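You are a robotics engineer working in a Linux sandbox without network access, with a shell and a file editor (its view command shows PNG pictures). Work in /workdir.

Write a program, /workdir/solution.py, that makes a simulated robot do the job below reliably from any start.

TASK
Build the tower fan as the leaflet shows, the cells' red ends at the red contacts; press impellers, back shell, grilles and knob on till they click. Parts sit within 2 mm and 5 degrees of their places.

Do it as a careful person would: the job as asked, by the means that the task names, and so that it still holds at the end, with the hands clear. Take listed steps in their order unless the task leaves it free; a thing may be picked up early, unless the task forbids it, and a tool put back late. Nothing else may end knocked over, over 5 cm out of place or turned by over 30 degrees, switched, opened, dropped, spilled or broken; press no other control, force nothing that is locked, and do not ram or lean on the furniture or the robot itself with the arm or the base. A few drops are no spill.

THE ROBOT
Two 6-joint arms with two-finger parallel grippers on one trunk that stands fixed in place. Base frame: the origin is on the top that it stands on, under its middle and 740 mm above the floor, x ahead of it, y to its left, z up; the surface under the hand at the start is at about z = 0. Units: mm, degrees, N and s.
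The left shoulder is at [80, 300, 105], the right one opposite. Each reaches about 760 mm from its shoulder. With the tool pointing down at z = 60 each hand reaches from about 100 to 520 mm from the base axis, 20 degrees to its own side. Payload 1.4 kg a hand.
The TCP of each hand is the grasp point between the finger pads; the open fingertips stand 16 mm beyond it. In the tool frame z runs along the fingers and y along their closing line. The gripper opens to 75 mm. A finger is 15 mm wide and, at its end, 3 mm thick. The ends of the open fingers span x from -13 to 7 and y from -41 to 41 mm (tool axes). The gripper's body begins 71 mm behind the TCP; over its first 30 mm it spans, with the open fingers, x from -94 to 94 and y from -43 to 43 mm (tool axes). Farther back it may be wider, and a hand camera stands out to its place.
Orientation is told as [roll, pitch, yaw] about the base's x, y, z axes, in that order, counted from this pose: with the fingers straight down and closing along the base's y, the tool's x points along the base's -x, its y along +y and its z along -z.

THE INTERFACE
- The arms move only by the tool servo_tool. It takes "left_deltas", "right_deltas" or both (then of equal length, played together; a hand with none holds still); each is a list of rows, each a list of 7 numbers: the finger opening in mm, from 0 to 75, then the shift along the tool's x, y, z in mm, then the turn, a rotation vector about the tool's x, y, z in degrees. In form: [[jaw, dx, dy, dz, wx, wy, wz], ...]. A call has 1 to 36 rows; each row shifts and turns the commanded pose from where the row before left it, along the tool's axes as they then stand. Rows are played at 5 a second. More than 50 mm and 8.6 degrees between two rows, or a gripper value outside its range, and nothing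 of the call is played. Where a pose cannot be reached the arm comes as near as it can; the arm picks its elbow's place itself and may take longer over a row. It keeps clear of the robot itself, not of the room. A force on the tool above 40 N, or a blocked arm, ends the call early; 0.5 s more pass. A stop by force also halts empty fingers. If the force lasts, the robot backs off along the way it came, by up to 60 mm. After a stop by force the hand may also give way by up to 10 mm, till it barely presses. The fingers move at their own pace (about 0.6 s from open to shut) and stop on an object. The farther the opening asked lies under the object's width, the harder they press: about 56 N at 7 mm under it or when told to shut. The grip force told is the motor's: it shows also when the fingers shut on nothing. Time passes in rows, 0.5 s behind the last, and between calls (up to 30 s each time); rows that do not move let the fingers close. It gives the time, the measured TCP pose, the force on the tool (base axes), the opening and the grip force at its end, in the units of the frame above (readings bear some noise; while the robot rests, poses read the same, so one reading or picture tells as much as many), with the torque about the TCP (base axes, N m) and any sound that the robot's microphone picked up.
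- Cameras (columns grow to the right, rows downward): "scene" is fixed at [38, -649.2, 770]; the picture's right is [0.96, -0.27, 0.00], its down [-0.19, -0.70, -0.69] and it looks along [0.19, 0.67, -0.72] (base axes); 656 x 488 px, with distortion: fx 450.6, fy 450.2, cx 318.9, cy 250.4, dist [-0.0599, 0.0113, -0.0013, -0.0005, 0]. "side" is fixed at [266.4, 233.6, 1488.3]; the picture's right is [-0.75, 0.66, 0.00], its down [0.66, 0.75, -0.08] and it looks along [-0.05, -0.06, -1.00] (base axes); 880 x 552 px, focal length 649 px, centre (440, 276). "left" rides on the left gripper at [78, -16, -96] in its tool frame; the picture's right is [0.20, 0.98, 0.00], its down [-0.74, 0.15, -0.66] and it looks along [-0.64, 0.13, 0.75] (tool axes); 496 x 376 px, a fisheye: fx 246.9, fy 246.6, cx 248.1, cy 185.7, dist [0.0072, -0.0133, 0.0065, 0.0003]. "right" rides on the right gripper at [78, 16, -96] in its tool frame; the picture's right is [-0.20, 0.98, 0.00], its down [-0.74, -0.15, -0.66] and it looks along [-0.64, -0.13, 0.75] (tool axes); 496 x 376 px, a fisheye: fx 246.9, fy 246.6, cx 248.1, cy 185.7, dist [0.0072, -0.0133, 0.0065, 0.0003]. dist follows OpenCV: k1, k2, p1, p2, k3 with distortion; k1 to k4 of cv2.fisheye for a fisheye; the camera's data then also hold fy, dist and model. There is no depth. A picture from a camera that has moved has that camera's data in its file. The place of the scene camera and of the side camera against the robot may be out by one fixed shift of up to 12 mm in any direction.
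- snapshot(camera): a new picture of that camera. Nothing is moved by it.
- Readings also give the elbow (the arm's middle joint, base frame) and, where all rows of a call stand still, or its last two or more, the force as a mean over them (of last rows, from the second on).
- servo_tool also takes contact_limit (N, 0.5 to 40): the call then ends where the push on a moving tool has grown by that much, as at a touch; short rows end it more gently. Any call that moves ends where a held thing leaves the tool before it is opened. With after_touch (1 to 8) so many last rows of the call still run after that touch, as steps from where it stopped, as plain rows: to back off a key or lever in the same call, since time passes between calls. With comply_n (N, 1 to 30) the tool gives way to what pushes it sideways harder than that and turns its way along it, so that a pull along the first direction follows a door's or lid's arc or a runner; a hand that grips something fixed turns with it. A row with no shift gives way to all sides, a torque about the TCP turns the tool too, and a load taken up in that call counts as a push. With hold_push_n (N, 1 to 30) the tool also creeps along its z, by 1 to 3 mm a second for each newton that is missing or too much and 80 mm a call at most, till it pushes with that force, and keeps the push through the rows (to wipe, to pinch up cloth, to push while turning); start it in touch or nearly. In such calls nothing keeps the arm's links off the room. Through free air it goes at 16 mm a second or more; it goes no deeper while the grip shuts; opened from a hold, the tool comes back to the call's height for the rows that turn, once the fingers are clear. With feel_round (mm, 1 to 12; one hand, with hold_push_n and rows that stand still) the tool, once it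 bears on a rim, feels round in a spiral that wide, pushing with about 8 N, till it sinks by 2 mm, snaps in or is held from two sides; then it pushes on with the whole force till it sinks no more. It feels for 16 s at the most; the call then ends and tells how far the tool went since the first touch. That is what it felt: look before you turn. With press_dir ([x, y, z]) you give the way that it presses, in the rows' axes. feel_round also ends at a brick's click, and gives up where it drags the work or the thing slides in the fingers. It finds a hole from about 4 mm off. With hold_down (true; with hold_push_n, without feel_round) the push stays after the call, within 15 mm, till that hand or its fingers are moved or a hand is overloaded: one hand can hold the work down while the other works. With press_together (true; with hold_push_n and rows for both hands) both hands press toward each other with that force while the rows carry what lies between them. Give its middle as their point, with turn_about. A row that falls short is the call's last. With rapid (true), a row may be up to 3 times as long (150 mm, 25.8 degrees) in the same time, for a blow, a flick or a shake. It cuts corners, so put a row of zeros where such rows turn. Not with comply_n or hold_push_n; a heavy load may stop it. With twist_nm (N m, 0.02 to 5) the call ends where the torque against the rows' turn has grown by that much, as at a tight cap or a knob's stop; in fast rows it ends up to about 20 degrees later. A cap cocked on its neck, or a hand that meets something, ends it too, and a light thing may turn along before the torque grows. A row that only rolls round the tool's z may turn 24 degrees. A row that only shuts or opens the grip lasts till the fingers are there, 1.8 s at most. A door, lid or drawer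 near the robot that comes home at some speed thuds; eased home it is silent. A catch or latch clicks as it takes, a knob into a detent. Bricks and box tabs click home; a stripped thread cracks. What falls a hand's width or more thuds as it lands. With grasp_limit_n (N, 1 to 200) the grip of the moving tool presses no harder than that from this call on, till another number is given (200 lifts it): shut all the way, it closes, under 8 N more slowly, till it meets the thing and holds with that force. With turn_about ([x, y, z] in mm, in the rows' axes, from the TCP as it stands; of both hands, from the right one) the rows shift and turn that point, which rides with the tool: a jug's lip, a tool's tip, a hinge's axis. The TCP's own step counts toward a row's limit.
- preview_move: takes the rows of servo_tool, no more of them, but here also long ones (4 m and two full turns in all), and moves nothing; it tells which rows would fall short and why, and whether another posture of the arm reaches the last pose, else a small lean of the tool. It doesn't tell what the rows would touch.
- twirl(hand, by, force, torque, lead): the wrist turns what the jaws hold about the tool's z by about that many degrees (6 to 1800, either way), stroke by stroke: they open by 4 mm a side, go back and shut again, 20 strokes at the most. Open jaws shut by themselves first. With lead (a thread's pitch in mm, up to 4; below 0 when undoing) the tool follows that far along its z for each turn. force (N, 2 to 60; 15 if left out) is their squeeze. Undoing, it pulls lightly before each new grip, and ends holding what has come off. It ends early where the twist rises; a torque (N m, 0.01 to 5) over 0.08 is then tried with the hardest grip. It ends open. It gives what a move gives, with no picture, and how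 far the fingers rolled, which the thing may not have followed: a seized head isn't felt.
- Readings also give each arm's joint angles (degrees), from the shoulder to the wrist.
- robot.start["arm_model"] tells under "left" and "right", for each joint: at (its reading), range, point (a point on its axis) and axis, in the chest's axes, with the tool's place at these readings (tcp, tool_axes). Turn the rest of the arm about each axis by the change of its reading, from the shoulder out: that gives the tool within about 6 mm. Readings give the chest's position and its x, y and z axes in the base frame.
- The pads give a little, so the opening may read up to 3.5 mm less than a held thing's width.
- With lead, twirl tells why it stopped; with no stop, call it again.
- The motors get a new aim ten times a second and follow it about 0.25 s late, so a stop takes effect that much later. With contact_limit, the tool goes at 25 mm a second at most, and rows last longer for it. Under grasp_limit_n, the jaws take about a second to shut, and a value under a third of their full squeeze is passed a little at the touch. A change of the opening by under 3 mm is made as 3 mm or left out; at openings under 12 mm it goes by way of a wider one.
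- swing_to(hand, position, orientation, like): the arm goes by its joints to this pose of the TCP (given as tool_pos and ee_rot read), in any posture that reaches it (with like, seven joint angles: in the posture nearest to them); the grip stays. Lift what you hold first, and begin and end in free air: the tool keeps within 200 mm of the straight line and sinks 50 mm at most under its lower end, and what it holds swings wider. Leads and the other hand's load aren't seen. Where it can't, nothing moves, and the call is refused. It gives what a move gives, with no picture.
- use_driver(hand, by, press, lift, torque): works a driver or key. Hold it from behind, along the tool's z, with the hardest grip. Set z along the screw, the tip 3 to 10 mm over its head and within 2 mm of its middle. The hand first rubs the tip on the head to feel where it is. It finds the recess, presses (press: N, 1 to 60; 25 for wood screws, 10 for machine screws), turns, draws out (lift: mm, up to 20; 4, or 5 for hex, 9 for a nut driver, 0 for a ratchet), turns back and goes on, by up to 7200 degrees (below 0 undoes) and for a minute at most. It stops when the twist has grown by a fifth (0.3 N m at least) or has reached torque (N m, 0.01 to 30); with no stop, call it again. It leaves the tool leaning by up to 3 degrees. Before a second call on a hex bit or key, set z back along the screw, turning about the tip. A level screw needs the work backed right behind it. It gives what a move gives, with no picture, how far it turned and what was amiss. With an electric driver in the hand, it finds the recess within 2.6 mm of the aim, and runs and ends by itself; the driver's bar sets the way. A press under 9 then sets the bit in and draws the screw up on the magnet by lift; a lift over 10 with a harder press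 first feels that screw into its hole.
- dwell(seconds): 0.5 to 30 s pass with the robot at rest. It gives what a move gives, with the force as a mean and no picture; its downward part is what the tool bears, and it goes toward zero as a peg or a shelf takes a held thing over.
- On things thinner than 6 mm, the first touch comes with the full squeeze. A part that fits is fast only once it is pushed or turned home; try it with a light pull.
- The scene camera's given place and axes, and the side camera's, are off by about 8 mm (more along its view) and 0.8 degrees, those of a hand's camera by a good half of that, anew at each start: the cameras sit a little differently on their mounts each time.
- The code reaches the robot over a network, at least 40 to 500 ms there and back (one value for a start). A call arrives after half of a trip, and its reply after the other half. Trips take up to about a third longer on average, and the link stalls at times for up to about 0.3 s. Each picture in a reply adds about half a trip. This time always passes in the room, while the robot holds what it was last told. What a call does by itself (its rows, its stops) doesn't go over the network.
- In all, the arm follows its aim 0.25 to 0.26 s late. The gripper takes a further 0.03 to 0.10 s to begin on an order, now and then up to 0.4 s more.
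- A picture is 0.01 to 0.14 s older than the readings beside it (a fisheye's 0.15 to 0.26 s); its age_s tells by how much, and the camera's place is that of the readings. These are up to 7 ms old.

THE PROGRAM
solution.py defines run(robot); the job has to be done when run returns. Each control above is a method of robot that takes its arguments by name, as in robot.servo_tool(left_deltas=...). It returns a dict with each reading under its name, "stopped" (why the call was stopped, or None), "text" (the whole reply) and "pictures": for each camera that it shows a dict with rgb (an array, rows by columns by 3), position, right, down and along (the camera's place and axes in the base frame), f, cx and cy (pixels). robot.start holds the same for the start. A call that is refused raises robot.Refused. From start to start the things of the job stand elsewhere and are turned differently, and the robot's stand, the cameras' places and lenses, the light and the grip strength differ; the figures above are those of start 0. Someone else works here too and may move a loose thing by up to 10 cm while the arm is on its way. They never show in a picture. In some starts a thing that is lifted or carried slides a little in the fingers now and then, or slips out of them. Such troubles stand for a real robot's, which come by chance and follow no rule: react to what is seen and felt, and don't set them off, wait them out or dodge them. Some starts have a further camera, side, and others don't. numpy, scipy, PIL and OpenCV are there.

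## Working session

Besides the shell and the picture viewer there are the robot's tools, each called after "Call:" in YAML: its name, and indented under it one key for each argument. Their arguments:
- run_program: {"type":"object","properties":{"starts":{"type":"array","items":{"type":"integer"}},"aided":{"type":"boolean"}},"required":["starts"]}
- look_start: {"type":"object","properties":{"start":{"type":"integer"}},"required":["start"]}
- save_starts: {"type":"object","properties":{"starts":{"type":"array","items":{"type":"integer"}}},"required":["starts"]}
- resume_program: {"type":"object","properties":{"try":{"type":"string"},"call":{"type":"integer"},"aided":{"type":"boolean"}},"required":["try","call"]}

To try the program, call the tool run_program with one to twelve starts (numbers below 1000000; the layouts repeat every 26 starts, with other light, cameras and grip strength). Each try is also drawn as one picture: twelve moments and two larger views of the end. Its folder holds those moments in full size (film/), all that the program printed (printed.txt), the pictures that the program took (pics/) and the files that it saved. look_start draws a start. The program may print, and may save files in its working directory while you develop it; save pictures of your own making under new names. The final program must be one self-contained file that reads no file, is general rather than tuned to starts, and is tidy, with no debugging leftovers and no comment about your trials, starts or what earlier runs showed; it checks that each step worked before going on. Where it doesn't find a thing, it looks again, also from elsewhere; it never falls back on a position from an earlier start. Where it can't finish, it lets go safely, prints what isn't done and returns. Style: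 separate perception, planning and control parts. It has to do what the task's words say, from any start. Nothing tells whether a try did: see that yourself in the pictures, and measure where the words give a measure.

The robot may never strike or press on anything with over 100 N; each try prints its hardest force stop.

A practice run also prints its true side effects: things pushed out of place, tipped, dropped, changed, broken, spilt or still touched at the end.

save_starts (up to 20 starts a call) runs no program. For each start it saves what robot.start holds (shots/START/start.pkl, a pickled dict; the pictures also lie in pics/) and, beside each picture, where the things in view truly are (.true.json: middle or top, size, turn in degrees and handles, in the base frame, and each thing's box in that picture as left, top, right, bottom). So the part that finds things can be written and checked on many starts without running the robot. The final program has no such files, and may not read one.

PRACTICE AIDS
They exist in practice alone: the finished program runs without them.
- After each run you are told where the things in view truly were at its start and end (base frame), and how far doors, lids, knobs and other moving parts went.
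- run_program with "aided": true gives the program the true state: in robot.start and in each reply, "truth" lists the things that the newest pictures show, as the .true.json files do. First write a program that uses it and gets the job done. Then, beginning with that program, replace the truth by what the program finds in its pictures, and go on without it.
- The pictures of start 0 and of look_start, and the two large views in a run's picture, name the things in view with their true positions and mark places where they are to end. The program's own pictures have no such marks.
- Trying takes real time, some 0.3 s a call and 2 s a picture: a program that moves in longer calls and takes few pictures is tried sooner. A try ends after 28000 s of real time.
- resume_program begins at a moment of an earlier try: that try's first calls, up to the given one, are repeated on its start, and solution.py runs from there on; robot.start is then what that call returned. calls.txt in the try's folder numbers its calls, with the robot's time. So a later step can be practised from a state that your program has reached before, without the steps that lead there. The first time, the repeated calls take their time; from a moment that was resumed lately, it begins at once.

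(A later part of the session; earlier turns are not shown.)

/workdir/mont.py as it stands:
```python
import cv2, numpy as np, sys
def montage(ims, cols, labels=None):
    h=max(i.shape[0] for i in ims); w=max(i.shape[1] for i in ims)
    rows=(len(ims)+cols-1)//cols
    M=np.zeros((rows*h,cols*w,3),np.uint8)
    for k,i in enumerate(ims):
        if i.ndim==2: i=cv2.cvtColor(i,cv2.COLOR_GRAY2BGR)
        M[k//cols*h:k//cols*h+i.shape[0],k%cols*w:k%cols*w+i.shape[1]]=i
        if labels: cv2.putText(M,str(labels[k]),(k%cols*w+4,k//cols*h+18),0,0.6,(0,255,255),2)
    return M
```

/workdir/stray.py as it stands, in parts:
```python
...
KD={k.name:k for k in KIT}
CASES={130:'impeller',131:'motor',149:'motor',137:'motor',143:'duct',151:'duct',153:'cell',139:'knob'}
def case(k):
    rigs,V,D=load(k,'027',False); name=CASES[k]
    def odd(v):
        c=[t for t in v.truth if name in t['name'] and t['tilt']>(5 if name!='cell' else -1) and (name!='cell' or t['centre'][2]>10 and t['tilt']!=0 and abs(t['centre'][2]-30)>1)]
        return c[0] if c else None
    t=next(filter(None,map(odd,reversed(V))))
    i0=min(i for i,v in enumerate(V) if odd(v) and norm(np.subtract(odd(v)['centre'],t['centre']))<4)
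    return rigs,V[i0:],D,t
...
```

```bash
cd /workdir && cat src/n_job.py
```

```text
# ================================================= control: moving and looking about

SCAN = np.array([[10, 7, 95, 72, 60, 95], [-14, 8, 84, 74, 79, 85], [20, 8, 92, 75, 90, 20], [-4, 10, 90, 84, 106, -32],
                 [14, -12, 125, 83, 138, -80], [29, -13, 127, 74, 136, -103]], float)


class Workplace:
    """Both arms, and what they know of the room."""

    def __init__(self, robot):
        self.world = World()
        self.arms = [Arm(robot, hand) for hand in SIDES]
        self.rigs = [arm.rig for arm in self.arms]
        self.parked = set()

    def arm_of(self, rig):
        return self.arms[self.rigs.index(rig)]

    @contextlib.contextmanager
    def minding(self, rig, tool):
        """Remembers a pose of the tool if the step that goes there doesn't work."""
        try:
            yield
        except Trouble as trouble:
            self.world.mishaps.append((rig, tool, 0.3 if isinstance(trouble, Displaced) else 1.0))
            raise

    def cross(self, arm, goal, jaw, rest):
        arm.aim_here()
        hand = hand_balls(arm.side, round(max(jaw or 0, arm.width)))
        if arm.load:
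            hand = np.vstack([hand, load_balls(arm.load.part.kind, arm.load.held)])
        step = 3 if arm.load else 5.5
        paths = [] if goal is None else routes(Space(self.world, arm.rig), arm.angles, goal, hand, step)
        path = next(filter(arm.reaches, itertools.islice(paths, 5)), None)
        if path is None:
            raise Trouble(f'the {arm.hand} arm has no way to its place')
        arm.follow(path, jaw, rest)

    def park(self, arm):
        if arm not in self.parked:
            self.cross(arm, arm.rig.angles(parking(self.world, arm.side)[0], 0), None, 0)
            self.parked.add(arm)

    def travel(self, arm, goal, jaw=None):
        """Takes an arm to link angles, with the other arm out of its way."""
        for other in self.arms:
            if other is not arm:
                self.park(other)
        self.parked.discard(arm)
        self.cross(arm, goal, jaw, 2)

    def survey(self):
        """Looks over the table with both hands, finds the parts, and calibrates the arms on them."""
        world = self.world
        for arm in self.arms:
            arm.aim_here()
        for turn in (0, 8, 16):
            if world.shell is None:
                for arm in self.arms:
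                    self.scan(arm, SCAN - (turn, turn / 2, 0, 0, 0, 0))
                world.shell = find_shell(world.views, front_outline, SHELL_TOP)
        if world.shell is None:
            raise Impasse('the front shell is not to be seen')
        world.draw_map()
        self.calibrate_on_shell(True)
        self.calibrate_on_shell(False)
        for arm in self.arms:
            world.views += self.views_of_shell(arm)
        sightings = self.calibrate_on_shell(False)
        for _ in range(2):
            world.start_over()
            for view in world.views:
                world.take_stock(view)
            calibrate_on_parts(world, self.rigs, sightings)
        world.draw_map()
        for _ in range(6):
            if any(world.lacks(kind) for kind in KIT):
                self.look_further()

    def scan(self, arm, postures):
        """Looks round from high up, and sees from the fingers, open and shut, how the camera sits on the hand."""
        views = []
        for count, goal in enumerate(postures):
            path = [lifted(arm.rig, angles, 125) for angles in between(arm.angles, goal, 6)]
            arm.follow(path + [goal], 0 if count % 2 else 75, rest=2)
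            views.append(arm.snapshot())
        arm.rig.learn_mount([view.picture for view in views[:5]])
        for view in views:
            hide_hand(view.picture, arm.rig.mount)
        self.world.views += views

    def views_of_shell(self, arm):
        views = []
        for goal in shell_views(self.world, arm.rig):
            with contextlib.suppress(Trouble):
                self.travel(arm, goal, 0)
                views.append(arm.look())
        return views

    def calibrate_on_shell(self, widely):
        world = self.world
        sightings = [(view, 'shell', fit) for view in world.views
                     for fit in [sight_front_shell(view, world.shell, widely)] if fit]
        places = {'shell': world.shell}
        calibrate(self.rigs, places, sightings, 5)
        world.shell = places['shell']
        return sightings

    def look_further(self, missed=None):
        """Looks where parts are likeliest to lie unseen. One of a kind that is missed may also lie askew."""
        rig, goal = best_view(self.world, self.rigs)
        with contextlib.suppress(Trouble), self.minding(rig, rig.tool(goal)):
            self.travel(self.arm_of(rig), goal, 0)
            view = self.arm_of(rig).look()
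            self.world.seek_back_shell([view])
            self.world.take_stock(view)
            for seen in detect_askew(view, missed) if missed and not self.world.of_kind(missed) else []:
                self.world.note_askew(view, missed, seen)

    def search(self, kind):
        """Looks from place to place till a loose part of a kind is known."""
        for _ in range(30):
            if self.world.of_kind(kind):
                return
            self.look_further(kind)
        raise Impasse(f'no {kind.name} is to be seen')


# ================================================================== control: the job

NUDGES = [(0, 0), (0, 0), (1.2, 0), (-1.2, 0), (0, 1), (0, -1), (2.4, 0), (-2.4, 0)]
CRADLE_LIFTS = (2.0, 3.3)                               # a cell in its cradle is taken higher, over the slot's walls
POISE = 4.5                                             # a part is lined up this far over an entry
SEATED = 2.6                                            # a part that is no higher over its seat has gone in


@dataclass
class Load:
    """A held part, with its pose in the tool's frame as it was gripped and as it was last seen."""
    part: Part
    grasp: Grasp
    gripped: np.ndarray
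    held: np.ndarray


class Builder(Workplace):
    """Takes the parts one by one and builds them in."""

    def __init__(self, robot):
        super().__init__(robot)
        self.shell = None                               # the front shell's pose as the working arm last saw it
        self.misfits = []                               # the kind of each part that did not go in

    def build(self):
        self.survey()
        for kind, count in KIT.items():
            for _ in range(7 + 5 * count):
                if free_seats(self.world, kind) and self.misfits.count(kind) < 4:
                    self.search(kind)
                    try:
                        self.advance(kind)
                    except Trouble as trouble:
                        print(f'Trying again: {trouble}.')
                        self.recover()
            if free_seats(self.world, kind):
                raise Impasse(f'the {kind.name} could not be built in')

    def advance(self, kind):
        """Builds in a part of a kind, or moves it to where it can be taken for that."""
        plan = plan_next(self.world, self.rigs, kind)
        if plan is None:
            for part in self.world.of_kind(kind):
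                self.world.lose(part, part.pose)
            raise Trouble(f'no arm can take the {kind.name} where it seems to lie')
        rig, arm = plan.take.rig, self.arm_of(plan.take.rig)
        with self.minding(rig, plan.take.tool(grasp_frame(kind, plan.part.pose))):
            self.take(arm, plan.part, plan.take)
        with self.minding(rig, plan.put.tool(self.world.shell @ plan.frame if plan.seated else plan.frame)):
            if plan.seated:
                self.insert(arm, plan)
                self.check_seated(arm, plan)
            else:
                self.put_down(arm, plan.put, plan.frame)

    def recover(self):
        """Gets the hands free and clear after a step that did not work."""
        for arm in self.arms:
            for _ in range(4):
                with contextlib.suppress(Trouble):
                    self.clear(arm)
                    break
            else:
                raise Impasse(f'the {arm.hand} hand does not get clear')

    def clear(self, arm):
        if arm.load and arm.width < arm.load.grasp.width - 7:
            self.world.lose(arm.load.part, levelled(arm.tool, 0))
            arm.load = None
        if arm not in self.parked and arm.tool[2, 3] < 115:
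            arm.rise(min(55, 120 - arm.tool[2, 3]))
        if arm.load:
            self.put_down(arm, arm.load.grasp, grasp_frame(arm.load.part.kind, arm.load.part.pose))

    def finish(self):
        for arm in self.arms:
            with contextlib.suppress(Trouble):
                self.clear(arm)
            with contextlib.suppress(Trouble):
                self.park(arm)

    # ------------------------------------------------------------ on the table

    def take(self, arm, part, grasp):
        """Grasps a part that lies on the table, and lifts it."""
        kind, planned = part.kind, grasp_frame(part.kind, part.pose)
        self.travel(arm, stance(arm.rig, raised(grasp.tool(planned), HOVER)), grasp.opening)
        view = arm.look()
        self.world.take_stock(view)
        seen, tool = self.aim_at(view, part, grasp, planned, 18)
        fresh = rated_on_table(Space(self.world, arm.rig, part), grasp, grasp_frame(kind, part.pose))
        if fresh is None or fresh.ease < min(grasp.ease - 10, EASY):
            raise Displaced(f'there is less room round the {kind.name} than it seemed')
        arm.go_straight(raised(tool, APPROACH), 15)
        seen, tool = self.aim_at(arm.look(), part, grasp, planned, 4)
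        for lift in CRADLE_LIFTS if part.pose[2, 3] == CRADLE_HEIGHT else (0,):
            arm.lower(raised(tool, lift), 1.1 if kind is CELL else 2)
            held = inv(arm.tool) @ seen @ grasp.rolled
            held[1, 3] = 0
            if arm.grips(grasp.width):
                break
            arm.rise(10)
        else:
            raise Trouble(f'the fingers do not shut on the {kind.name}')
        arm.load = Load(part, grasp, held, held)
        self.world.loose.remove(part)
        arm.rise(25)
        self.sight_load(arm, arm.look())

    def aim_at(self, view, part, grasp, planned, doubt):
        """A loose part's pose as a view shows it, and the tool's pose on it."""
        seen = locate(view, part, doubt) if part in self.world.loose else None
        if seen is None:
            self.world.lose(part, part.pose)
            self.world.note_askew(view, part.kind, sight_askew(view, part.kind, [part.pose], doubt))
            raise Displaced(f'the {part.kind.name} is not where it was')
        part.pose = seen if Part(part.kind, seen).askew else levelled(seen, lying_height(part.kind, seen))
        frame = grasp_frame(part.kind, seen)
        shift = twist_of(inv(planned) @ frame)
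        if norm(shift[:2]) > 20 or abs(shift[5]) > 10:
            raise Displaced(f'the {part.kind.name} has moved')
        return seen, grasp.tool(frame)

    def put_down(self, arm, grasp, frame):
        """Puts the held part down at a frame on the table."""
        load = arm.load
        self.travel(arm, stance(arm.rig, raised(grasp.placing(load.held, frame), 35)))
        self.sight_load(arm, arm.look())
        tool = grasp.placing(load.held, frame)
        arm.go_straight(raised(tool, 7), 10)
        self.sink(arm, tool, -1.5)
        load.part.pose = levelled(arm.tool @ load.held @ inv(grasp.rolled), frame[2, 3])
        self.world.loose.append(load.part)
        self.let_go(arm, grasp.opening)

    def sink(self, arm, tool, low, entry=math.inf):
        """Lowers the held part in light steps toward a pose of the tool, till it is that low over it or stops.

        Down to the height entry only the shoulder turns, which keeps the part best in line. Gives the height.
        """
        held, stalls = arm.load.held, 0
        height = ((arm.tool - tool) @ held)[2, 3]
        while height > low and stalls < 3:
            if height > entry - 1.5 > 0:
                arm.follow([arm.dipped(held, max(4, height - entry + 2.5))], rest=2, free=False, force=2.5 * stalls)
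            else:
                arm.go_straight(raised(tool, height - 4), 2.5, False, 2.5 * stalls)
            height, before = ((arm.tool - tool) @ held)[2, 3], height
            stalls = stalls + 1 if before - height < 1 else 0
        return height

    def let_go(self, arm, jaw):
        kind = arm.load.part.kind
        arm.grip(jaw)
        arm.load = None
        arm.rise(max(40, max(top for *_, top in kind.bodies) - HANDLING[kind].height + 15))

    def sight_load(self, arm, view):
        """Updates the pose of the held part, which may have slid in the fingers, from a view."""
        load, kind = arm.load, arm.load.part.kind
        if arm.width < load.grasp.width - 7:
            raise Displaced(f'the {kind.name} has slipped out')
        load.held = arm.rig.mount @ fit_held(view.picture, kind, arm.rig.mount, load.gripped).seen_at

    # ------------------------------------------------------------ in the shell

    def insert(self, arm, plan):
        """Lowers the held part into its seat and presses it home. Where it catches, it tries a little aside."""
        kind, how = plan.part.kind, HANDLING[plan.part.kind]
        self.shell = self.world.shell
        self.travel(arm, stance(arm.rig, raised(self.seating(arm, plan), how.clear + 12)))
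        self.sight_both(arm)
        slide = inv(arm.load.gripped) @ arm.load.held
        if slide[2, 3] < -4.5 or tilt_of(slide) > 4:
            raise Displaced(f'the {kind.name} has slid in the fingers')
        tool = raised(self.over_entry(arm, plan, how.entries[0]), how.clear - how.entries[0] - POISE)
        arm.go_straight(tool, 5)
        arm.settle(tool)
        arm.clicked = False
        for entry in how.entries:
            if not any(self.lead_in(arm, plan, entry, nudge) for nudge in NUDGES):
                self.misfits.append(kind)
                raise Trouble(f'the {kind.name} does not go in')

    def seating(self, arm, plan, nudge=(0, 0)):
        """The tool's pose that brings the held part to its seat, moved by a nudge."""
        return plan.put.placing(arm.load.held, self.shell @ flat(*nudge) @ plan.frame)

    def over_entry(self, arm, plan, entry, nudge=(0, 0)):
        """The tool's pose a little over an entry, so tilted that the shoulder brings the part level to its last one."""
        last = HANDLING[plan.part.kind].entries[-1]
        return arm.poised(arm.load.held, raised(self.seating(arm, plan, nudge), last), entry - last + POISE)

    def sight_assembly(self, arm, view):
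        """Updates the front shell's pose from a view. Tells whether that shows it."""
        world, hidden, covered = self.world, view.picture.hidden, False
        if arm.load:
            hidden = hiding(view.picture, arm.load.part.kind, inv(arm.rig.mount) @ arm.load.held)
            covered = arm.load.part.kind is BACK
        fit = fit_assembly(view, world.shell, world.built, hidden, covered)
        if fit.matched < 20 or fit.support < (0.45 if covered else 0.6):
            return False
        self.shell = view.camera @ fit.seen_at
        world.shell = moved(world.shell, twist_of(inv(world.shell) @ self.shell) * (0.2, 0.2, 0, 0, 0, 0.2))
        return True

    def sight_both(self, arm):
        view = arm.look()
        self.sight_load(arm, view)
        self.sight_assembly(arm, view)

    def lead_in(self, arm, plan, entry, nudge):
        """Brings the held part down past an entry and, if that is its last, home. Tells whether that worked."""
        how = HANDLING[plan.part.kind]
        self.line_up(arm, plan, entry, nudge)
        tool = self.seating(arm, plan, nudge)
        if entry == how.entries[-1]:
            height = self.sink(arm, tool, 1, entry)
            worked = (height < SEATED + how.clicks or arm.clicked) and self.press_home(arm, plan)
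        else:
            height = self.sink(arm, tool, entry - 2, entry)
            worked = height < entry - 2
        if not worked:
            arm.go_straight(raised(tool, max(entry + 8.5, height + 5)), 6, False)
            arm.aim_here()
        return worked

    def line_up(self, arm, plan, entry, nudge):
        """Brings the held part closely over an entry, moved by a nudge."""
        kind, how = plan.part.kind, HANDLING[plan.part.kind]
        span = max(math.hypot(x, y) + radius for x, y, radius, _ in kind.bodies) if how.across else 0
        for _ in range(4):
            self.hover(arm, self.over_entry(arm, plan, entry, nudge))
            self.sight_both(arm)
            held = arm.load.held @ flat(0, 0, how.mouth)
            frame = raised(self.seating(arm, plan, nudge), entry) @ held
            if norm(arm.miss(held, frame, span)) < how.slack:
                return
            arm.trim(held, frame, span, 0.75 * how.slack)

    def hover(self, arm, tool):
        """Comes down to a pose of the tool, unless the hand is near it."""
        off = (arm.tool - tool) @ arm.load.held[:, 3]
        astray = norm(off[:2]) > 6 or norm(rotvec(inv(tool) @ arm.tool)[:2]) > 1.5
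        if off[2] < (2.5 if astray else -2.5):
            arm.go_straight(raised(tool, 4), 6, False)
        if astray or abs(off[2]) > 2.5:
            arm.go_straight(tool, 6)

    def press_home(self, arm, plan):
        """Presses the held part down; one that clicks, harder and harder till it does. Tells whether it is home."""
        clicks = HANDLING[plan.part.kind].clicks
        for force in (14, 18, 22, 26, 30, 33) if clicks else (5,):
            if not arm.clicked:
                arm.press(force)
        arm.relax()
        self.sight_both(arm)
        return arm.clicked if clicks else ((arm.tool - self.seating(arm, plan)) @ arm.load.held)[2, 3] < SEATED

    def check_seated(self, arm, plan):
        """Lets go of a part that has gone in, and looks whether it sits in its place. If not, grips it again."""
        kind, how, world, load, tool = plan.part.kind, HANDLING[plan.part.kind], self.world, arm.load, arm.tool
        yaw = yaw_of(plan.frame if how.across else inv(self.shell) @ tool @ load.held)
        part = Part(kind, flat(*plan.frame[:3, 3], yaw))
        world.built.append(part)
        self.let_go(arm, arm.width + how.release)
        for rise in (0, 15, 15):
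            if rise:
                arm.rise(rise)
            view = arm.look()
            shell_seen = self.sight_assembly(arm, view)
            if shell_seen and sits(view, self.shell, part, world.built):
                return
        if not shell_seen:
            raise Impasse('the front shell has left its place')
        if how.clicks or not self.grip_again(arm, load, tool):
            raise Impasse(f'the {kind.name} does not sit in its place')
        world.built.remove(part)
        self.misfits.append(kind)
        raise Trouble(f'the {kind.name} sat askew')

    def grip_again(self, arm, load, tool):
        """Goes back to a pose of the tool where a part was let go. Tells whether the hand holds it again."""
        with contextlib.suppress(Trouble):
            arm.go_straight(raised(tool, APPROACH), 15)
            arm.lower(tool, 2.5)
            if arm.grips(load.grasp.width):
                arm.load = load
        return arm.load is load


def run(robot):
    builder = Builder(robot)
    try:
        builder.build()
        print('The fan is built.')
    except (Impasse, robot.Refused) as impasse:
        left = ', '.join(kind.name for kind in KIT if free_seats(builder.world, kind))
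        print(f'Not done, as {impasse}. Still to be built in: {left or "nothing"}.')
    builder.finish()
```

```bash
cd /workdir && export OMP_NUM_THREADS=1 && timeout 560 python3 st4.py; rm -rf src_bak_030; cp -r src src_bak_030; cp fan.py cand_030.py; cp fan.py solution.py
```

```text
130 30 [(0, [1.0, 1.0, -1.0], 19), (1, [-1.0, 2.0, -0.0], 20), (4, [1.0, -1.0, 0.0], 18), (12, [-1.0, 0.0, 1.0], 20), (21, [1.0, 1.0, -2.0], 24)]
    plan ('R', 60, 0, 12, 9, False, array([164.,  48.,   0.]), 'hand tilt 19') 6.5s
137 30 [(2, [2.0, -581.0, -6.0], 0), (7, [2.0, -581.0, -6.0], 0), (10, [2.0, -581.0, -6.0], 0), (19, [2.0, -581.0, -6.0], 0), (23, [2.0, -581.0, -6.0], 0)]
    plan None 0.2s
143 31 [(0, [-172.0, -165.0, -7.0], 0), (7, [-172.0, -165.0, -7.0], 0), (17, [-172.0, -165.0, -7.0], 0), (20, [-172.0, -165.0, -7.0], 0)]
    plan None 0.3s
151 30 [(1, [-4.0, 1.0, 1.0], 8), (16, [-5.0, 2.0, 1.0], 8), (24, [-1.0, 2.0, 0.0], 8)]
    plan ('L', 315, 0, 20, 15, False, array([116.,  64.,   0.]), 'hand tilt 8') 5.6s
153 30 [(0, [0.0, -2.0, 0.0], 31), (2, [2.0, 3.0, -5.0], 30), (8, [-22.0, -13.0, 14.0], 32), (10, [2.0, -0.0, -3.0], 30)]
    plan ('L', 0, 0, 11, 8, False, array([228., 448.,   0.]), 'hand tilt 31') 4.8s
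131 29 []
149 31 []
1 [-47.56  -7.62 111.85  76.91  90.58  42.45] 1.9716272354125977
```

```bash
cd /workdir && export OMP_NUM_THREADS=1 && cat > t1.py <<'E'
from dev import *
from stray import CASES,KD,case
for k in (137,143):
    rigs,V,D,t=case(k); kind=KD[CASES[k]]; print(k,t['name'],t['centre'],t['tilt'],[(n,p[:3,3].round()) for n,p in D['built']], D['shell'][:3,3])
    seen={}
    for v in V:
        for u in v.truth:
            if kind.name in u['name']: seen[u['name']]=(u['centre'],u['tilt'])
    print(seen)
E
python3 t1.py
```

```text
137 tower fan motor [213.0, 3.0, 26.0] 18 [('motor', array([ 62.,   0., -15.])), ('motor', array([124.,   0., -15.]))] [ 281.06 -190.88   25.  ]
{'tower fan motor': ([279.0, -313.0, 29.0], 0)}
143 air duct [332.0, -188.0, 20.0] 18 [('motor', array([ -0.,   0., -15.])), ('motor', array([ 62.,   0., -15.])), ('motor', array([124.,   0., -15.])), ('impeller', array([-0.,  0., 16.])), ('impeller', array([124.,   0.,  16.])), ('impeller', array([62.,  0., 16.])), ('duct', array([62.,  0., 11.])), ('duct', array([124.,   0.,  11.]))] [280.3  110.51  25.  ]
{'air duct': ([332.0, -188.0, 20.0], 18)}
```

Call:
run_program:
  starts: [182,183,189,191,195,196,198,199,201,203,204,205]

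```text
start 182: the program ran to its end; ended at 1144 s after 848 calls; force stops 0; side effects: none; picture: runs/030_start182/film.png
truly, at the start (base frame, mm): tower fan motor middle [151.0, 450.0, 20.0], turned 158.0 degrees; air duct middle [159.0, -46.0, 13.0], turned 29.0 degrees; tower fan motor middle [513.0, 507.0, 20.0], turned 20.0 degrees; air duct middle [201.0, -200.0, 13.0], turned 16.0 degrees; tower fan motor middle [252.0, 446.0, 20.0], turned 152.0 degrees; air duct middle [345.0, -344.0, 13.0], turned 18.0 degrees; red-tipped cell middle [332.0, 369.0, 17.0], turned -78.0 degrees; red-tipped cell middle [538.0, 389.0, 9.0], turned -43.0 degrees; control board middle [468.0, -158.0, 26.0], turned 75.0 degrees; impeller middle [457.0, 245.0, 7.0], turned -2.0 degrees; impeller middle [443.0, 346.0, 7.0], turned -135.0 degrees; impeller middle [314.0, 566.0, 7.0], turned 86.0 degrees; tower fan back shell middle [383.0, 138.0, 21.0], turned -89.0 degrees; speed knob middle [396.0, -222.0, 8.0], turned -150.0 degrees; inlet grille middle [341.0, -118.0, 6.0], turned 146.0 degrees; inlet grille middle [227.0, -379.0, 6.0], turned 1.0 degrees
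truly, at the end (base frame, mm): tower fan motor middle [281.0, -15.0, 29.0], turned -7.0 degrees; air duct middle [281.0, 109.0, 50.0], turned 14.0 degrees; tower fan motor middle [281.0, 109.0, 29.0], turned 20.0 degrees; air duct middle [281.0, -15.0, 50.0], turned 93.0 degrees; tower fan motor middle [281.0, 47.0, 29.0], turned 31.0 degrees; air duct middle [281.0, 47.0, 50.0], turned 127.0 degrees; red-tipped cell middle [265.0, 182.0, 30.0], turned -90.0 degrees; red-tipped cell middle [296.0, 182.0, 30.0], turned -90.0 degrees; control board middle [281.0, 240.0, 48.0], turned -90.0 degrees; impeller middle [281.0, 109.0, 49.0], turned -25.0 degrees; impeller middle [281.0, -15.0, 49.0], turned -50.0 degrees; tower fan back shell middle [280.0, 109.0, 47.0], turned -90.0 degrees; speed knob middle [281.0, 240.0, 72.0], turned -151.0 degrees; inlet grille middle [280.0, 109.0, 70.0], turned -4.0 degrees; inlet grille middle [280.0, -15.0, 70.0], turned 136.0 degrees; inlet grille middle [280.0, 47.0, 70.0], turned -6.0 degrees
The fan is built.

start 183: the program ran to its end; ended at 1119 s after 767 calls; force stops 0; side effects: none; picture: runs/030_start183/film.png
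truly, at the start (base frame, mm): tower fan motor middle [121.0, -31.0, 20.0], turned 117.0 degrees; air duct middle [48.0, -460.0, 13.0], turned -143.0 degrees; tower fan motor middle [269.0, 387.0, 20.0], turned 143.0 degrees; air duct middle [2.0, -127.0, 13.0], turned -74.0 degrees; tower fan motor middle [173.0, 303.0, 20.0], turned 160.0 degrees; air duct middle [354.0, -259.0, 13.0], turned 75.0 degrees; red-tipped cell middle [352.0, 201.0, 17.0], turned 100.0 degrees; red-tipped cell middle [466.0, 309.0, 9.0], turned -69.0 degrees; control board middle [344.0, -342.0, 26.0], turned -172.0 degrees; impeller middle [124.0, 165.0, 7.0], turned -2.0 degrees; impeller middle [264.0, 291.0, 7.0], turned 180.0 degrees; impeller middle [364.0, 331.0, 7.0], turned -113.0 degrees; tower fan back shell middle [345.0, -4.0, 21.0], turned 94.0 degrees; speed knob middle [433.0, -494.0, 8.0], turned 3.0 degrees; inlet grille middle [212.0, -304.0, 6.0], turned 162.0 degrees; inlet grille middle [174.0, -447.0, 6.0], turned 16.0 degrees
truly, at the end (base frame, mm): tower fan motor middle [229.0, -163.0, 29.0], turned 164.0 degrees; air duct middle [229.0, -101.0, 50.0], turned 80.0 degrees; tower fan motor middle [229.0, -39.0, 29.0], turned 38.0 degrees; air duct middle [229.0, -163.0, 50.0], turned 16.0 degrees; tower fan motor middle [229.0, -101.0, 29.0], turned 160.0 degrees; air duct middle [229.0, -39.0, 50.0], turned 165.0 degrees; red-tipped cell middle [214.0, 34.0, 30.0], turned -90.0 degrees; red-tipped cell middle [245.0, 34.0, 30.0], turned -90.0 degrees; impeller middle [229.0, -163.0, 49.0], turned 35.0 degrees; impeller middle [229.0, -39.0, 49.0], turned 89.0 degrees; impeller middle [229.0, -101.0, 49.0], turned 157.0 degrees; tower fan back shell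 middle [229.0, -39.0, 47.0], turned -90.0 degrees; speed knob middle [229.0, 92.0, 72.0], turned 123.0 degrees; inlet grille middle [229.0, -101.0, 70.0], turned -63.0 degrees; inlet grille middle [229.0, -163.0, 70.0], turned 16.0 degrees; cell rest middle [352.0, 209.0, 6.0], turned -86.0 degrees
Trying again: the right arm was stopped: stopped in row 5 (right hand): the held thing left the tool; the commanded pose is now the measured one.
The fan is built.

start 189: the program ran to its end; ended at 1716 s after 1043 calls; force stops 0; side effects: none; picture: runs/030_start189/film.png
truly, at the start (base frame, mm): tower fan motor middle [255.0, 241.0, 20.0], turned -66.0 degrees; air duct middle [133.0, -584.0, 13.0], turned -121.0 degrees; tower fan motor middle [113.0, 69.0, 20.0], turned 88.0 degrees; air duct middle [354.0, -526.0, 13.0], turned 13.0 degrees; tower fan motor middle [469.0, 173.0, 20.0], turned -147.0 degrees; air duct middle [255.0, -648.0, 13.0], turned 129.0 degrees; red-tipped cell middle [340.0, 56.0, 9.0], turned 2.0 degrees; red-tipped cell middle [587.0, 72.0, 9.0], turned -94.0 degrees; control board middle [439.0, -510.0, 26.0], turned -5.0 degrees; impeller middle [174.0, -14.0, 7.0], turned 134.0 degrees; impeller middle [363.0, 8.0, 7.0], turned -103.0 degrees; impeller middle [383.0, 259.0, 7.0], turned 94.0 degrees; tower fan back shell middle [417.0, -212.0, 21.0], turned -70.0 degrees; speed knob middle [214.0, -575.0, 8.0], turned 63.0 degrees; inlet grille middle [169.0, -263.0, 6.0], turned -127.0 degrees; inlet grille middle [548.0, -510.0, 6.0], turned -171.0 degrees
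truly, at the end (base frame, mm): tower fan motor middle [281.0, -252.0, 29.0], turned -96.0 degrees; air duct middle [281.0, -313.0, 50.0], turned -134.0 degrees; tower fan motor middle [281.0, -190.0, 29.0], turned 102.0 degrees; air duct middle [281.0, -252.0, 50.0], turned 147.0 degrees; tower fan motor middle [280.0, -313.0, 29.0], turned 1.0 degrees; air duct middle [281.0, -190.0, 50.0], turned -140.0 degrees; red-tipped cell middle [265.0, -117.0, 30.0], turned -90.0 degrees; red-tipped cell middle [295.0, -116.0, 30.0], turned -90.0 degrees; control board middle [280.0, -59.0, 48.0], turned 90.0 degrees; impeller middle [281.0, -252.0, 49.0], turned 144.0 degrees; impeller middle [281.0, -190.0, 49.0], turned -88.0 degrees; impeller middle [280.0, -313.0, 49.0], turned -131.0 degrees; tower fan back shell middle [280.0, -190.0, 47.0], turned -90.0 degrees; speed knob middle [280.0, -59.0, 72.0], turned -147.0 degrees; inlet grille middle [280.0, -251.0, 70.0], turned -22.0 degrees; inlet grille middle [280.0, -313.0, 70.0], turned 115.0 degrees
Trying again: the left hand does not get down to its place.
Trying again: there is less room round the cell than it seemed.
Trying again: the grille is not where it was.
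Trying again: the right hand does not get down to its place.
The fan is built.

start 191: the program ran to its end; ended at 1181 s after 910 calls; force stops 0; side effects: none; picture: runs/030_start191/film.png
truly, at the start (base frame, mm): tower fan motor middle [223.0, 384.0, 20.0], turned 137.0 degrees; air duct middle [343.0, -136.0, 13.0], turned 154.0 degrees; tower fan motor middle [233.0, 577.0, 20.0], turned -51.0 degrees; air duct middle [525.0, -277.0, 13.0], turned -93.0 degrees; tower fan motor middle [443.0, 514.0, 20.0], turned -1.0 degrees; air duct middle [312.0, -316.0, 13.0], turned -19.0 degrees; red-tipped cell middle [354.0, 430.0, 17.0], turned -96.0 degrees; red-tipped cell middle [398.0, 426.0, 17.0], turned -96.0 degrees; control board middle [464.0, -55.0, 26.0], turned -120.0 degrees; impeller middle [201.0, 78.0, 7.0], turned 30.0 degrees; impeller middle [586.0, 342.0, 7.0], turned -66.0 degrees; impeller middle [391.0, 605.0, 7.0], turned -37.0 degrees; tower fan back shell middle [415.0, 148.0, 21.0], turned -77.0 degrees; speed knob middle [290.0, -210.0, 8.0], turned -149.0 degrees; inlet grille middle [128.0, 59.0, 6.0], turned 1.0 degrees; inlet grille middle [99.0, -114.0, 6.0], turned 85.0 degrees
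truly, at the end (base frame, mm): tower fan motor middle [280.0, 109.0, 29.0], turned 17.0 degrees; air duct middle [279.0, 47.0, 50.0], turned -145.0 degrees; tower fan motor middle [279.0, 47.0, 29.0], turned 157.0 degrees; air duct middle [280.0, 109.0, 50.0], turned -14.0 degrees; tower fan motor middle [280.0, -15.0, 29.0], turned 134.0 degrees; air duct middle [280.0, -15.0, 50.0], turned 71.0 degrees; red-tipped cell middle [264.0, 182.0, 30.0], turned -90.0 degrees; red-tipped cell middle [295.0, 182.0, 30.0], turned -90.0 degrees; control board middle [280.0, 240.0, 48.0], turned -90.0 degrees; impeller middle [280.0, -15.0, 49.0], turned 1.0 degrees; impeller middle [280.0, 109.0, 49.0], turned -158.0 degrees; impeller middle [279.0, 47.0, 49.0], turned 100.0 degrees; tower fan back shell middle [280.0, 109.0, 47.0], turned -90.0 degrees; speed knob middle [280.0, 240.0, 72.0], turned -120.0 degrees; inlet grille middle [280.0, 109.0, 70.0], turned -14.0 degrees; inlet grille middle [280.0, -15.0, 70.0], turned 114.0 degrees
The fan is built.

start 195: the program ran to its end; ended at 1448 s after 894 calls; force stops 0; side effects: none; picture: runs/030_start195/film.png
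truly, at the start (base frame, mm): tower fan motor middle [426.0, 518.0, 20.0], turned -86.0 degrees; air duct middle [127.0, -102.0, 13.0], turned -81.0 degrees; tower fan motor middle [242.0, 484.0, 20.0], turned 138.0 degrees; air duct middle [434.0, -359.0, 13.0], turned -52.0 degrees; tower fan motor middle [116.0, 556.0, 20.0], turned -19.0 degrees; air duct middle [282.0, -282.0, 13.0], turned -13.0 degrees; red-tipped cell middle [256.0, 380.0, 9.0], turned 93.0 degrees; red-tipped cell middle [501.0, 378.0, 9.0], turned -83.0 degrees; control board middle [198.0, -124.0, 26.0], turned -20.0 degrees; impeller middle [151.0, 150.0, 7.0], turned 27.0 degrees; impeller middle [197.0, 333.0, 7.0], turned -47.0 degrees; impeller middle [357.0, 487.0, 7.0], turned 78.0 degrees; tower fan back shell middle [390.0, 99.0, 21.0], turned -89.0 degrees; speed knob middle [302.0, -207.0, 8.0], turned 161.0 degrees; inlet grille middle [159.0, -352.0, 6.0], turned -99.0 degrees; inlet grille middle [422.0, -144.0, 6.0], turned 7.0 degrees
truly, at the end (base frame, mm): tower fan motor middle [281.0, 49.0, 29.0], turned -176.0 degrees; air duct middle [281.0, 111.0, 50.0], turned -64.0 degrees; tower fan motor middle [281.0, 111.0, 29.0], turned 4.0 degrees; air duct middle [281.0, 49.0, 50.0], turned 53.0 degrees; tower fan motor middle [281.0, -13.0, 29.0], turned 174.0 degrees; air duct middle [281.0, -13.0, 50.0], turned 74.0 degrees; red-tipped cell middle [266.0, 184.0, 30.0], turned -90.0 degrees; red-tipped cell middle [296.0, 184.0, 30.0], turned -90.0 degrees; control board middle [280.0, 242.0, 48.0], turned -90.0 degrees; impeller middle [281.0, -13.0, 49.0], turned -34.0 degrees; impeller middle [281.0, 49.0, 49.0], turned 175.0 degrees; impeller middle [281.0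, 111.0, 49.0], turned -40.0 degrees; tower fan back shell middle [281.0, 110.0, 47.0], turned -90.0 degrees; speed knob middle [280.0, 242.0, 72.0], turned -152.0 degrees; inlet grille middle [281.0, 49.0, 70.0], turned -99.0 degrees; inlet grille middle [281.0, -13.0, 70.0], turned 82.0 degrees
The fan is built.

start 196: the program ran to its end; ended at 1248 s after 857 calls; force stops 0; side effects: none; picture: runs/030_start196/film.png
truly, at the start (base frame, mm): tower fan motor middle [558.0, 338.0, 20.0], turned 74.0 degrees; air duct middle [455.0, -180.0, 13.0], turned 16.0 degrees; tower fan motor middle [97.0, 434.0, 20.0], turned 120.0 degrees; air duct middle [603.0, -266.0, 13.0], turned -63.0 degrees; tower fan motor middle [455.0, 381.0, 20.0], turned 36.0 degrees; air duct middle [253.0, -485.0, 13.0], turned 9.0 degrees; red-tipped cell middle [332.0, 273.0, 17.0], turned -114.0 degrees; red-tipped cell middle [372.0, 255.0, 17.0], turned -114.0 degrees; control board middle [381.0, -170.0, 26.0], turned 150.0 degrees; impeller middle [211.0, 12.0, 7.0], turned -92.0 degrees; impeller middle [175.0, 275.0, 7.0], turned -96.0 degrees; impeller middle [214.0, 500.0, 7.0], turned 103.0 degrees; tower fan back shell middle [414.0, 41.0, 21.0], turned 111.0 degrees; speed knob middle [402.0, -341.0, 8.0], turned 12.0 degrees; inlet grille middle [122.0, 21.0, 6.0], turned 52.0 degrees; inlet grille middle [109.0, -99.0, 6.0], turned -2.0 degrees
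truly, at the end (base frame, mm): tower fan motor middle [281.0, -113.0, 29.0], turned -16.0 degrees; air duct middle [281.0, 11.0, 50.0], turned 32.0 degrees; tower fan motor middle [280.0, -51.0, 29.0], turned 1.0 degrees; air duct middle [280.0, -113.0, 50.0], turned 4.0 degrees; tower fan motor middle [281.0, 11.0, 29.0], turned -114.0 degrees; air duct middle [281.0, -51.0, 50.0], turned 143.0 degrees; red-tipped cell middle [265.0, 84.0, 30.0], turned -90.0 degrees; red-tipped cell middle [296.0, 84.0, 30.0], turned -90.0 degrees; control board middle [281.0, 142.0, 48.0], turned -90.0 degrees; impeller middle [281.0, -113.0, 49.0], turned -168.0 degrees; impeller middle [280.0, -51.0, 49.0], turned -80.0 degrees; impeller middle [281.0, 11.0, 49.0], turned -31.0 degrees; tower fan back shell middle [281.0, 10.0, 47.0], turned -90.0 degrees; speed knob middle [281.0, 142.0, 72.0], turned 28.0 degrees; inlet grille middle [280.0, -51.0, 70.0], turned 81.0 degrees; inlet grille middle [280.0, -113.0, 70.0], turned 27.0 degrees
Trying again: the duct is not where it was.
The fan is built.

start 198: the program ran to its end; ended at 1202 s after 896 calls; force stops 0; side effects: none; picture: runs/030_start198/film.png
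truly, at the start (base frame, mm): tower fan motor middle [243.0, 491.0, 20.0], turned -40.0 degrees; air duct middle [300.0, -264.0, 13.0], turned -45.0 degrees; tower fan motor middle [-33.0, 486.0, 20.0], turned 164.0 degrees; air duct middle [367.0, 66.0, 13.0], turned 9.0 degrees; tower fan motor middle [273.0, 642.0, 20.0], turned 164.0 degrees; air duct middle [230.0, -126.0, 13.0], turned 135.0 degrees; red-tipped cell middle [233.0, 567.0, 9.0], turned 173.0 degrees; red-tipped cell middle [412.0, 537.0, 9.0], turned -49.0 degrees; control board middle [63.0, 127.0, 26.0], turned 43.0 degrees; impeller middle [301.0, 392.0, 7.0], turned -168.0 degrees; impeller middle [-68.0, 402.0, 7.0], turned -73.0 degrees; impeller middle [106.0, 594.0, 7.0], turned -94.0 degrees; tower fan back shell middle [282.0, 196.0, 21.0], turned -94.0 degrees; speed knob middle [305.0, -61.0, 8.0], turned 163.0 degrees; inlet grille middle [374.0, -127.0, 6.0], turned 109.0 degrees; inlet grille middle [125.0, -36.0, 6.0], turned -139.0 degrees
truly, at the end (base frame, mm): tower fan motor middle [180.0, 210.0, 29.0], turned -175.0 degrees; air duct middle [180.0, 86.0, 50.0], turned 35.0 degrees; tower fan motor middle [181.0, 86.0, 29.0], turned -46.0 degrees; air duct middle [180.0, 210.0, 50.0], turned 42.0 degrees; tower fan motor middle [180.0, 148.0, 29.0], turned -16.0 degrees; air duct middle [180.0, 148.0, 50.0], turned 63.0 degrees; red-tipped cell middle [195.0, 283.0, 30.0], turned -90.0 degrees; red-tipped cell middle [164.0, 283.0, 30.0], turned -90.0 degrees; control board middle [180.0, 341.0, 48.0], turned -90.0 degrees; impeller middle [180.0, 148.0, 49.0], turned 58.0 degrees; impeller middle [180.0, 210.0, 49.0], turned -94.0 degrees; impeller middle [181.0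, 86.0, 49.0], turned 101.0 degrees; tower fan back shell middle [180.0, 209.0, 47.0], turned -90.0 degrees; speed knob middle [180.0, 341.0, 72.0], turned -122.0 degrees; inlet grille middle [180.0, 148.0, 70.0], turned 169.0 degrees; inlet grille middle [180.0, 210.0, 70.0], turned -154.0 degrees
Trying again: the impeller is not where it was.
Trying again: there is less room round the impeller than it seemed.
Trying again: the duct has slid in the fingers.
Trying again: the left arm was stopped: left hand out of reach, approached as far as the arm can.
The fan is built.

start 199: the program ran to its end; ended at 1284 s after 869 calls; force stops 0; side effects: none; picture: runs/030_start199/film.png
truly, at the start (base frame, mm): tower fan motor middle [171.0, 248.0, 20.0], turned 176.0 degrees; air duct middle [124.0, -101.0, 13.0], turned -20.0 degrees; tower fan motor middle [292.0, 320.0, 20.0], turned 102.0 degrees; air duct middle [331.0, -359.0, 13.0], turned -102.0 degrees; tower fan motor middle [145.0, 494.0, 20.0], turned 158.0 degrees; air duct middle [332.0, -265.0, 13.0], turned -93.0 degrees; red-tipped cell middle [438.0, 460.0, 9.0], turned 31.0 degrees; red-tipped cell middle [534.0, 316.0, 9.0], turned 121.0 degrees; control board middle [437.0, -358.0, 26.0], turned -149.0 degrees; impeller middle [189.0, 145.0, 7.0], turned 162.0 degrees; impeller middle [385.0, 359.0, 7.0], turned -128.0 degrees; impeller middle [358.0, 517.0, 7.0], turned -170.0 degrees; tower fan back shell middle [392.0, 22.0, 21.0], turned -83.0 degrees; speed knob middle [470.0, -267.0, 8.0], turned 21.0 degrees; inlet grille middle [143.0, 4.0, 6.0], turned 114.0 degrees; inlet grille middle [238.0, -294.0, 6.0], turned -44.0 degrees
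truly, at the end (base frame, mm): tower fan motor middle [280.0, 10.0, 29.0], turned 71.0 degrees; air duct middle [280.0, 10.0, 50.0], turned -36.0 degrees; tower fan motor middle [280.0, -114.0, 29.0], turned 21.0 degrees; air duct middle [280.0, -114.0, 50.0], turned 3.0 degrees; tower fan motor middle [280.0, -52.0, 29.0], turned 8.0 degrees; air duct middle [280.0, -52.0, 50.0], turned -4.0 degrees; red-tipped cell middle [264.0, 82.0, 30.0], turned -90.0 degrees; red-tipped cell middle [295.0, 82.0, 30.0], turned -90.0 degrees; impeller middle [280.0, -114.0, 49.0], turned -67.0 degrees; impeller middle [280.0, -52.0, 49.0], turned 125.0 degrees; impeller middle [280.0, 10.0, 49.0], turned 68.0 degrees; tower fan back shell middle [280.0, 9.0, 47.0], turned -90.0 degrees; speed knob middle [281.0, 140.0, 72.0], turned 96.0 degrees; inlet grille middle [280.0, 9.0, 70.0], turned 98.0 degrees; inlet grille middle [280.0, -53.0, 70.0], turned 61.0 degrees; inlet grille middle [280.0, -115.0, 70.0], turned -60.0 degrees
Trying again: the back shell is not where it was.
The fan is built.

start 201: the program ran to its end; ended at 1069 s after 841 calls; force stops 0; side effects: none; picture: runs/030_start201/film.png
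truly, at the start (base frame, mm): tower fan motor middle [312.0, 297.0, 20.0], turned 84.0 degrees; air duct middle [383.0, -223.0, 13.0], turned 85.0 degrees; tower fan motor middle [220.0, 490.0, 20.0], turned -151.0 degrees; air duct middle [430.0, -414.0, 13.0], turned -179.0 degrees; tower fan motor middle [267.0, 394.0, 20.0], turned -62.0 degrees; air duct middle [337.0, -530.0, 13.0], turned 106.0 degrees; red-tipped cell middle [413.0, 233.0, 17.0], turned -117.0 degrees; red-tipped cell middle [408.0, 316.0, 9.0], turned 47.0 degrees; control board middle [471.0, -105.0, 26.0], turned -112.0 degrees; impeller middle [111.0, 131.0, 7.0], turned 114.0 degrees; impeller middle [519.0, 277.0, 7.0], turned 166.0 degrees; impeller middle [418.0, 418.0, 7.0], turned 3.0 degrees; tower fan back shell middle [377.0, 16.0, 21.0], turned -93.0 degrees; speed knob middle [165.0, -66.0, 8.0], turned 61.0 degrees; inlet grille middle [225.0, -254.0, 6.0], turned -117.0 degrees; inlet grille middle [348.0, -297.0, 6.0], turned 90.0 degrees
truly, at the end (base frame, mm): tower fan motor middle [281.0, -114.0, 29.0], turned -5.0 degrees; air duct middle [281.0, 10.0, 50.0], turned 161.0 degrees; tower fan motor middle [280.0, -52.0, 29.0], turned 75.0 degrees; air duct middle [280.0, -52.0, 50.0], turned -74.0 degrees; tower fan motor middle [281.0, 10.0, 29.0], turned 179.0 degrees; air duct middle [281.0, -113.0, 50.0], turned -167.0 degrees; red-tipped cell middle [296.0, 83.0, 30.0], turned -89.0 degrees; red-tipped cell middle [265.0, 84.0, 30.0], turned -90.0 degrees; control board middle [281.0, 142.0, 48.0], turned -90.0 degrees; impeller middle [281.0, -114.0, 49.0], turned 174.0 degrees; impeller middle [280.0, -52.0, 49.0], turned 22.0 degrees; impeller middle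 [281.0, 10.0, 49.0], turned -103.0 degrees; tower fan back shell middle [280.0, 10.0, 47.0], turned -90.0 degrees; speed knob middle [281.0, 142.0, 72.0], turned 46.0 degrees; inlet grille middle [281.0, -113.0, 70.0], turned -27.0 degrees; inlet grille middle [280.0, 11.0, 70.0], turned 179.0 degrees
Trying again: the back shell is not where it was.
Trying again: the back shell has moved.
The fan is built.

start 203: the program ran to its end; ended at 1160 s after 790 calls; force stops 0; side effects: none; picture: runs/030_start203/film.png
truly, at the start (base frame, mm): tower fan motor middle [372.0, 568.0, 20.0], turned -83.0 degrees; air duct middle [141.0, 136.0, 13.0], turned 160.0 degrees; tower fan motor middle [146.0, 245.0, 20.0], turned -104.0 degrees; air duct middle [264.0, -102.0, 13.0], turned 119.0 degrees; tower fan motor middle [305.0, 677.0, 20.0], turned 53.0 degrees; air duct middle [319.0, -224.0, 13.0], turned 45.0 degrees; red-tipped cell middle [308.0, 498.0, 9.0], turned -144.0 degrees; red-tipped cell middle [495.0, 507.0, 9.0], turned 164.0 degrees; control board middle [178.0, -58.0, 26.0], turned -93.0 degrees; impeller middle [294.0, 424.0, 7.0], turned 81.0 degrees; impeller middle [136.0, 372.0, 7.0], turned -46.0 degrees; impeller middle [48.0, 555.0, 7.0], turned -123.0 degrees; tower fan back shell middle [378.0, 201.0, 21.0], turned -89.0 degrees; speed knob middle [478.0, 202.0, 8.0], turned 178.0 degrees; inlet grille middle [372.0, -5.0, 6.0], turned -85.0 degrees; inlet grille middle [508.0, -153.0, 6.0], turned 11.0 degrees
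truly, at the end (base frame, mm): tower fan motor middle [281.0, 87.0, 29.0], turned 142.0 degrees; air duct middle [281.0, 149.0, 50.0], turned 116.0 degrees; tower fan motor middle [280.0, 211.0, 29.0], turned 167.0 degrees; air duct middle [281.0, 211.0, 50.0], turned 15.0 degrees; air duct middle [281.0, 87.0, 50.0], turned 120.0 degrees; red-tipped cell middle [264.0, 284.0, 30.0], turned -90.0 degrees; red-tipped cell middle [296.0, 284.0, 30.0], turned -90.0 degrees; control board middle [280.0, 342.0, 48.0], turned 91.0 degrees; impeller middle [280.0, 149.0, 49.0], turned -54.0 degrees; impeller middle [280.0, 211.0, 49.0], turned -135.0 degrees; impeller middle [281.0, 87.0, 49.0], turned 59.0 degrees; tower fan back shell middle [280.0, 210.0, 47.0], turned -90.0 degrees; speed knob middle [280.0, 342.0, 72.0], turned -2.0 degrees; inlet grille middle [280.0, 211.0, 70.0], turned -160.0 degrees; inlet grille middle [281.0, 87.0, 70.0], turned 86.0 degrees; inlet grille middle [281.0, 149.0, 70.0], turned 62.0 degrees
Trying again: the robot is in the way of its left arm.
The fan is built.

start 204: the program ran to its end; ended at 1503 s after 927 calls; force stops 0; side effects: none; picture: runs/030_start204/film.png
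truly, at the start (base frame, mm): tower fan motor middle [601.0, 495.0, 20.0], turned 39.0 degrees; air duct middle [157.0, 249.0, 13.0], turned 78.0 degrees; tower fan motor middle [126.0, 413.0, 20.0], turned 28.0 degrees; air duct middle [357.0, -84.0, 13.0], turned -42.0 degrees; tower fan motor middle [43.0, 562.0, 20.0], turned 142.0 degrees; air duct middle [357.0, -294.0, 13.0], turned -141.0 degrees; red-tipped cell middle [354.0, 547.0, 9.0], turned -96.0 degrees; red-tipped cell middle [441.0, 391.0, 9.0], turned -17.0 degrees; control board middle [314.0, -180.0, 26.0], turned -9.0 degrees; impeller middle [229.0, 451.0, 7.0], turned 166.0 degrees; impeller middle [417.0, 537.0, 7.0], turned -114.0 degrees; impeller middle [191.0, 655.0, 7.0], turned 8.0 degrees; tower fan back shell middle [385.0, 183.0, 21.0], turned -88.0 degrees; speed knob middle [146.0, 76.0, 8.0], turned 108.0 degrees; inlet grille middle [124.0, -64.0, 6.0], turned 130.0 degrees; inlet grille middle [246.0, -242.0, 6.0], turned 92.0 degrees
truly, at the end (base frame, mm): tower fan motor middle [280.0, 210.0, 29.0], turned -65.0 degrees; air duct middle [280.0, 210.0, 50.0], turned -24.0 degrees; tower fan motor middle [280.0, 148.0, 29.0], turned -78.0 degrees; air duct middle [281.0, 148.0, 50.0], turned 168.0 degrees; tower fan motor middle [281.0, 85.0, 29.0], turned -37.0 degrees; air duct middle [281.0, 85.0, 50.0], turned -46.0 degrees; red-tipped cell middle [295.0, 283.0, 30.0], turned -90.0 degrees; red-tipped cell middle [265.0, 283.0, 30.0], turned -90.0 degrees; control board middle [280.0, 340.0, 48.0], turned -90.0 degrees; impeller middle [280.0, 210.0, 49.0], turned 30.0 degrees; impeller middle [281.0, 85.0, 49.0], turned 99.0 degrees; impeller middle [280.0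, 148.0, 49.0], turned -159.0 degrees; tower fan back shell middle [280.0, 209.0, 47.0], turned -90.0 degrees; speed knob middle [280.0, 340.0, 72.0], turned -86.0 degrees; inlet grille middle [280.0, 148.0, 70.0], turned 115.0 degrees; inlet grille middle [280.0, 86.0, 70.0], turned -164.0 degrees
Trying again: there is less room round the motor than it seemed.
Trying again: there is less room round the motor than it seemed.
Trying again: the grille is not where it was.
The fan is built.

start 205: the program ran to its end; ended at 2084 s after 1237 calls; force stops 0; side effects: none; picture: runs/030_start205/film.png
truly, at the start (base frame, mm): tower fan motor middle [53.0, 114.0, 20.0], turned 149.0 degrees; air duct middle [371.0, -418.0, 13.0], turned 2.0 degrees; tower fan motor middle [196.0, 385.0, 20.0], turned -106.0 degrees; air duct middle [395.0, -304.0, 13.0], turned 74.0 degrees; tower fan motor middle [163.0, 99.0, 20.0], turned 157.0 degrees; air duct middle [201.0, -344.0, 13.0], turned 126.0 degrees; red-tipped cell middle [270.0, 137.0, 9.0], turned -97.0 degrees; red-tipped cell middle [525.0, 141.0, 9.0], turned 163.0 degrees; control board middle [277.0, -495.0, 26.0], turned 61.0 degrees; impeller middle [346.0, 142.0, 7.0], turned -40.0 degrees; impeller middle [481.0, 320.0, 7.0], turned -36.0 degrees; impeller middle [494.0, 246.0, 7.0], turned 101.0 degrees; tower fan back shell middle [424.0, -58.0, 21.0], turned -78.0 degrees; speed knob middle [468.0, -360.0, 8.0], turned 64.0 degrees; inlet grille middle [143.0, -63.0, 6.0], turned 173.0 degrees; inlet grille middle [549.0, -442.0, 6.0], turned -11.0 degrees
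truly, at the end (base frame, mm): tower fan motor middle [279.0, -213.0, 29.0], turned 70.0 degrees; air duct middle [279.0, -213.0, 50.0], turned 88.0 degrees; tower fan motor middle [280.0, -89.0, 29.0], turned 89.0 degrees; air duct middle [280.0, -151.0, 50.0], turned 164.0 degrees; tower fan motor middle [280.0, -151.0, 29.0], turned -159.0 degrees; air duct middle [280.0, -89.0, 50.0], turned -84.0 degrees; red-tipped cell middle [265.0, -16.0, 30.0], turned -90.0 degrees; red-tipped cell middle [296.0, -16.0, 30.0], turned -90.0 degrees; control board middle [280.0, 42.0, 48.0], turned -90.0 degrees; impeller middle [280.0, -151.0, 49.0], turned -130.0 degrees; impeller middle [280.0, -89.0, 49.0], turned -127.0 degrees; impeller middle [279.0, -213.0, 49.0], turned -8.0 degrees; tower fan back shell middle [280.0, -90.0, 47.0], turned -91.0 degrees; speed knob middle [280.0, 42.0, 72.0], turned -161.0 degrees; inlet grille middle [279.0, -151.0, 70.0], turned -173.0 degrees; inlet grille middle [280.0, -89.0, 70.0], turned 65.0 degrees
Trying again: the back shell does not go in.
The fan is built.
```

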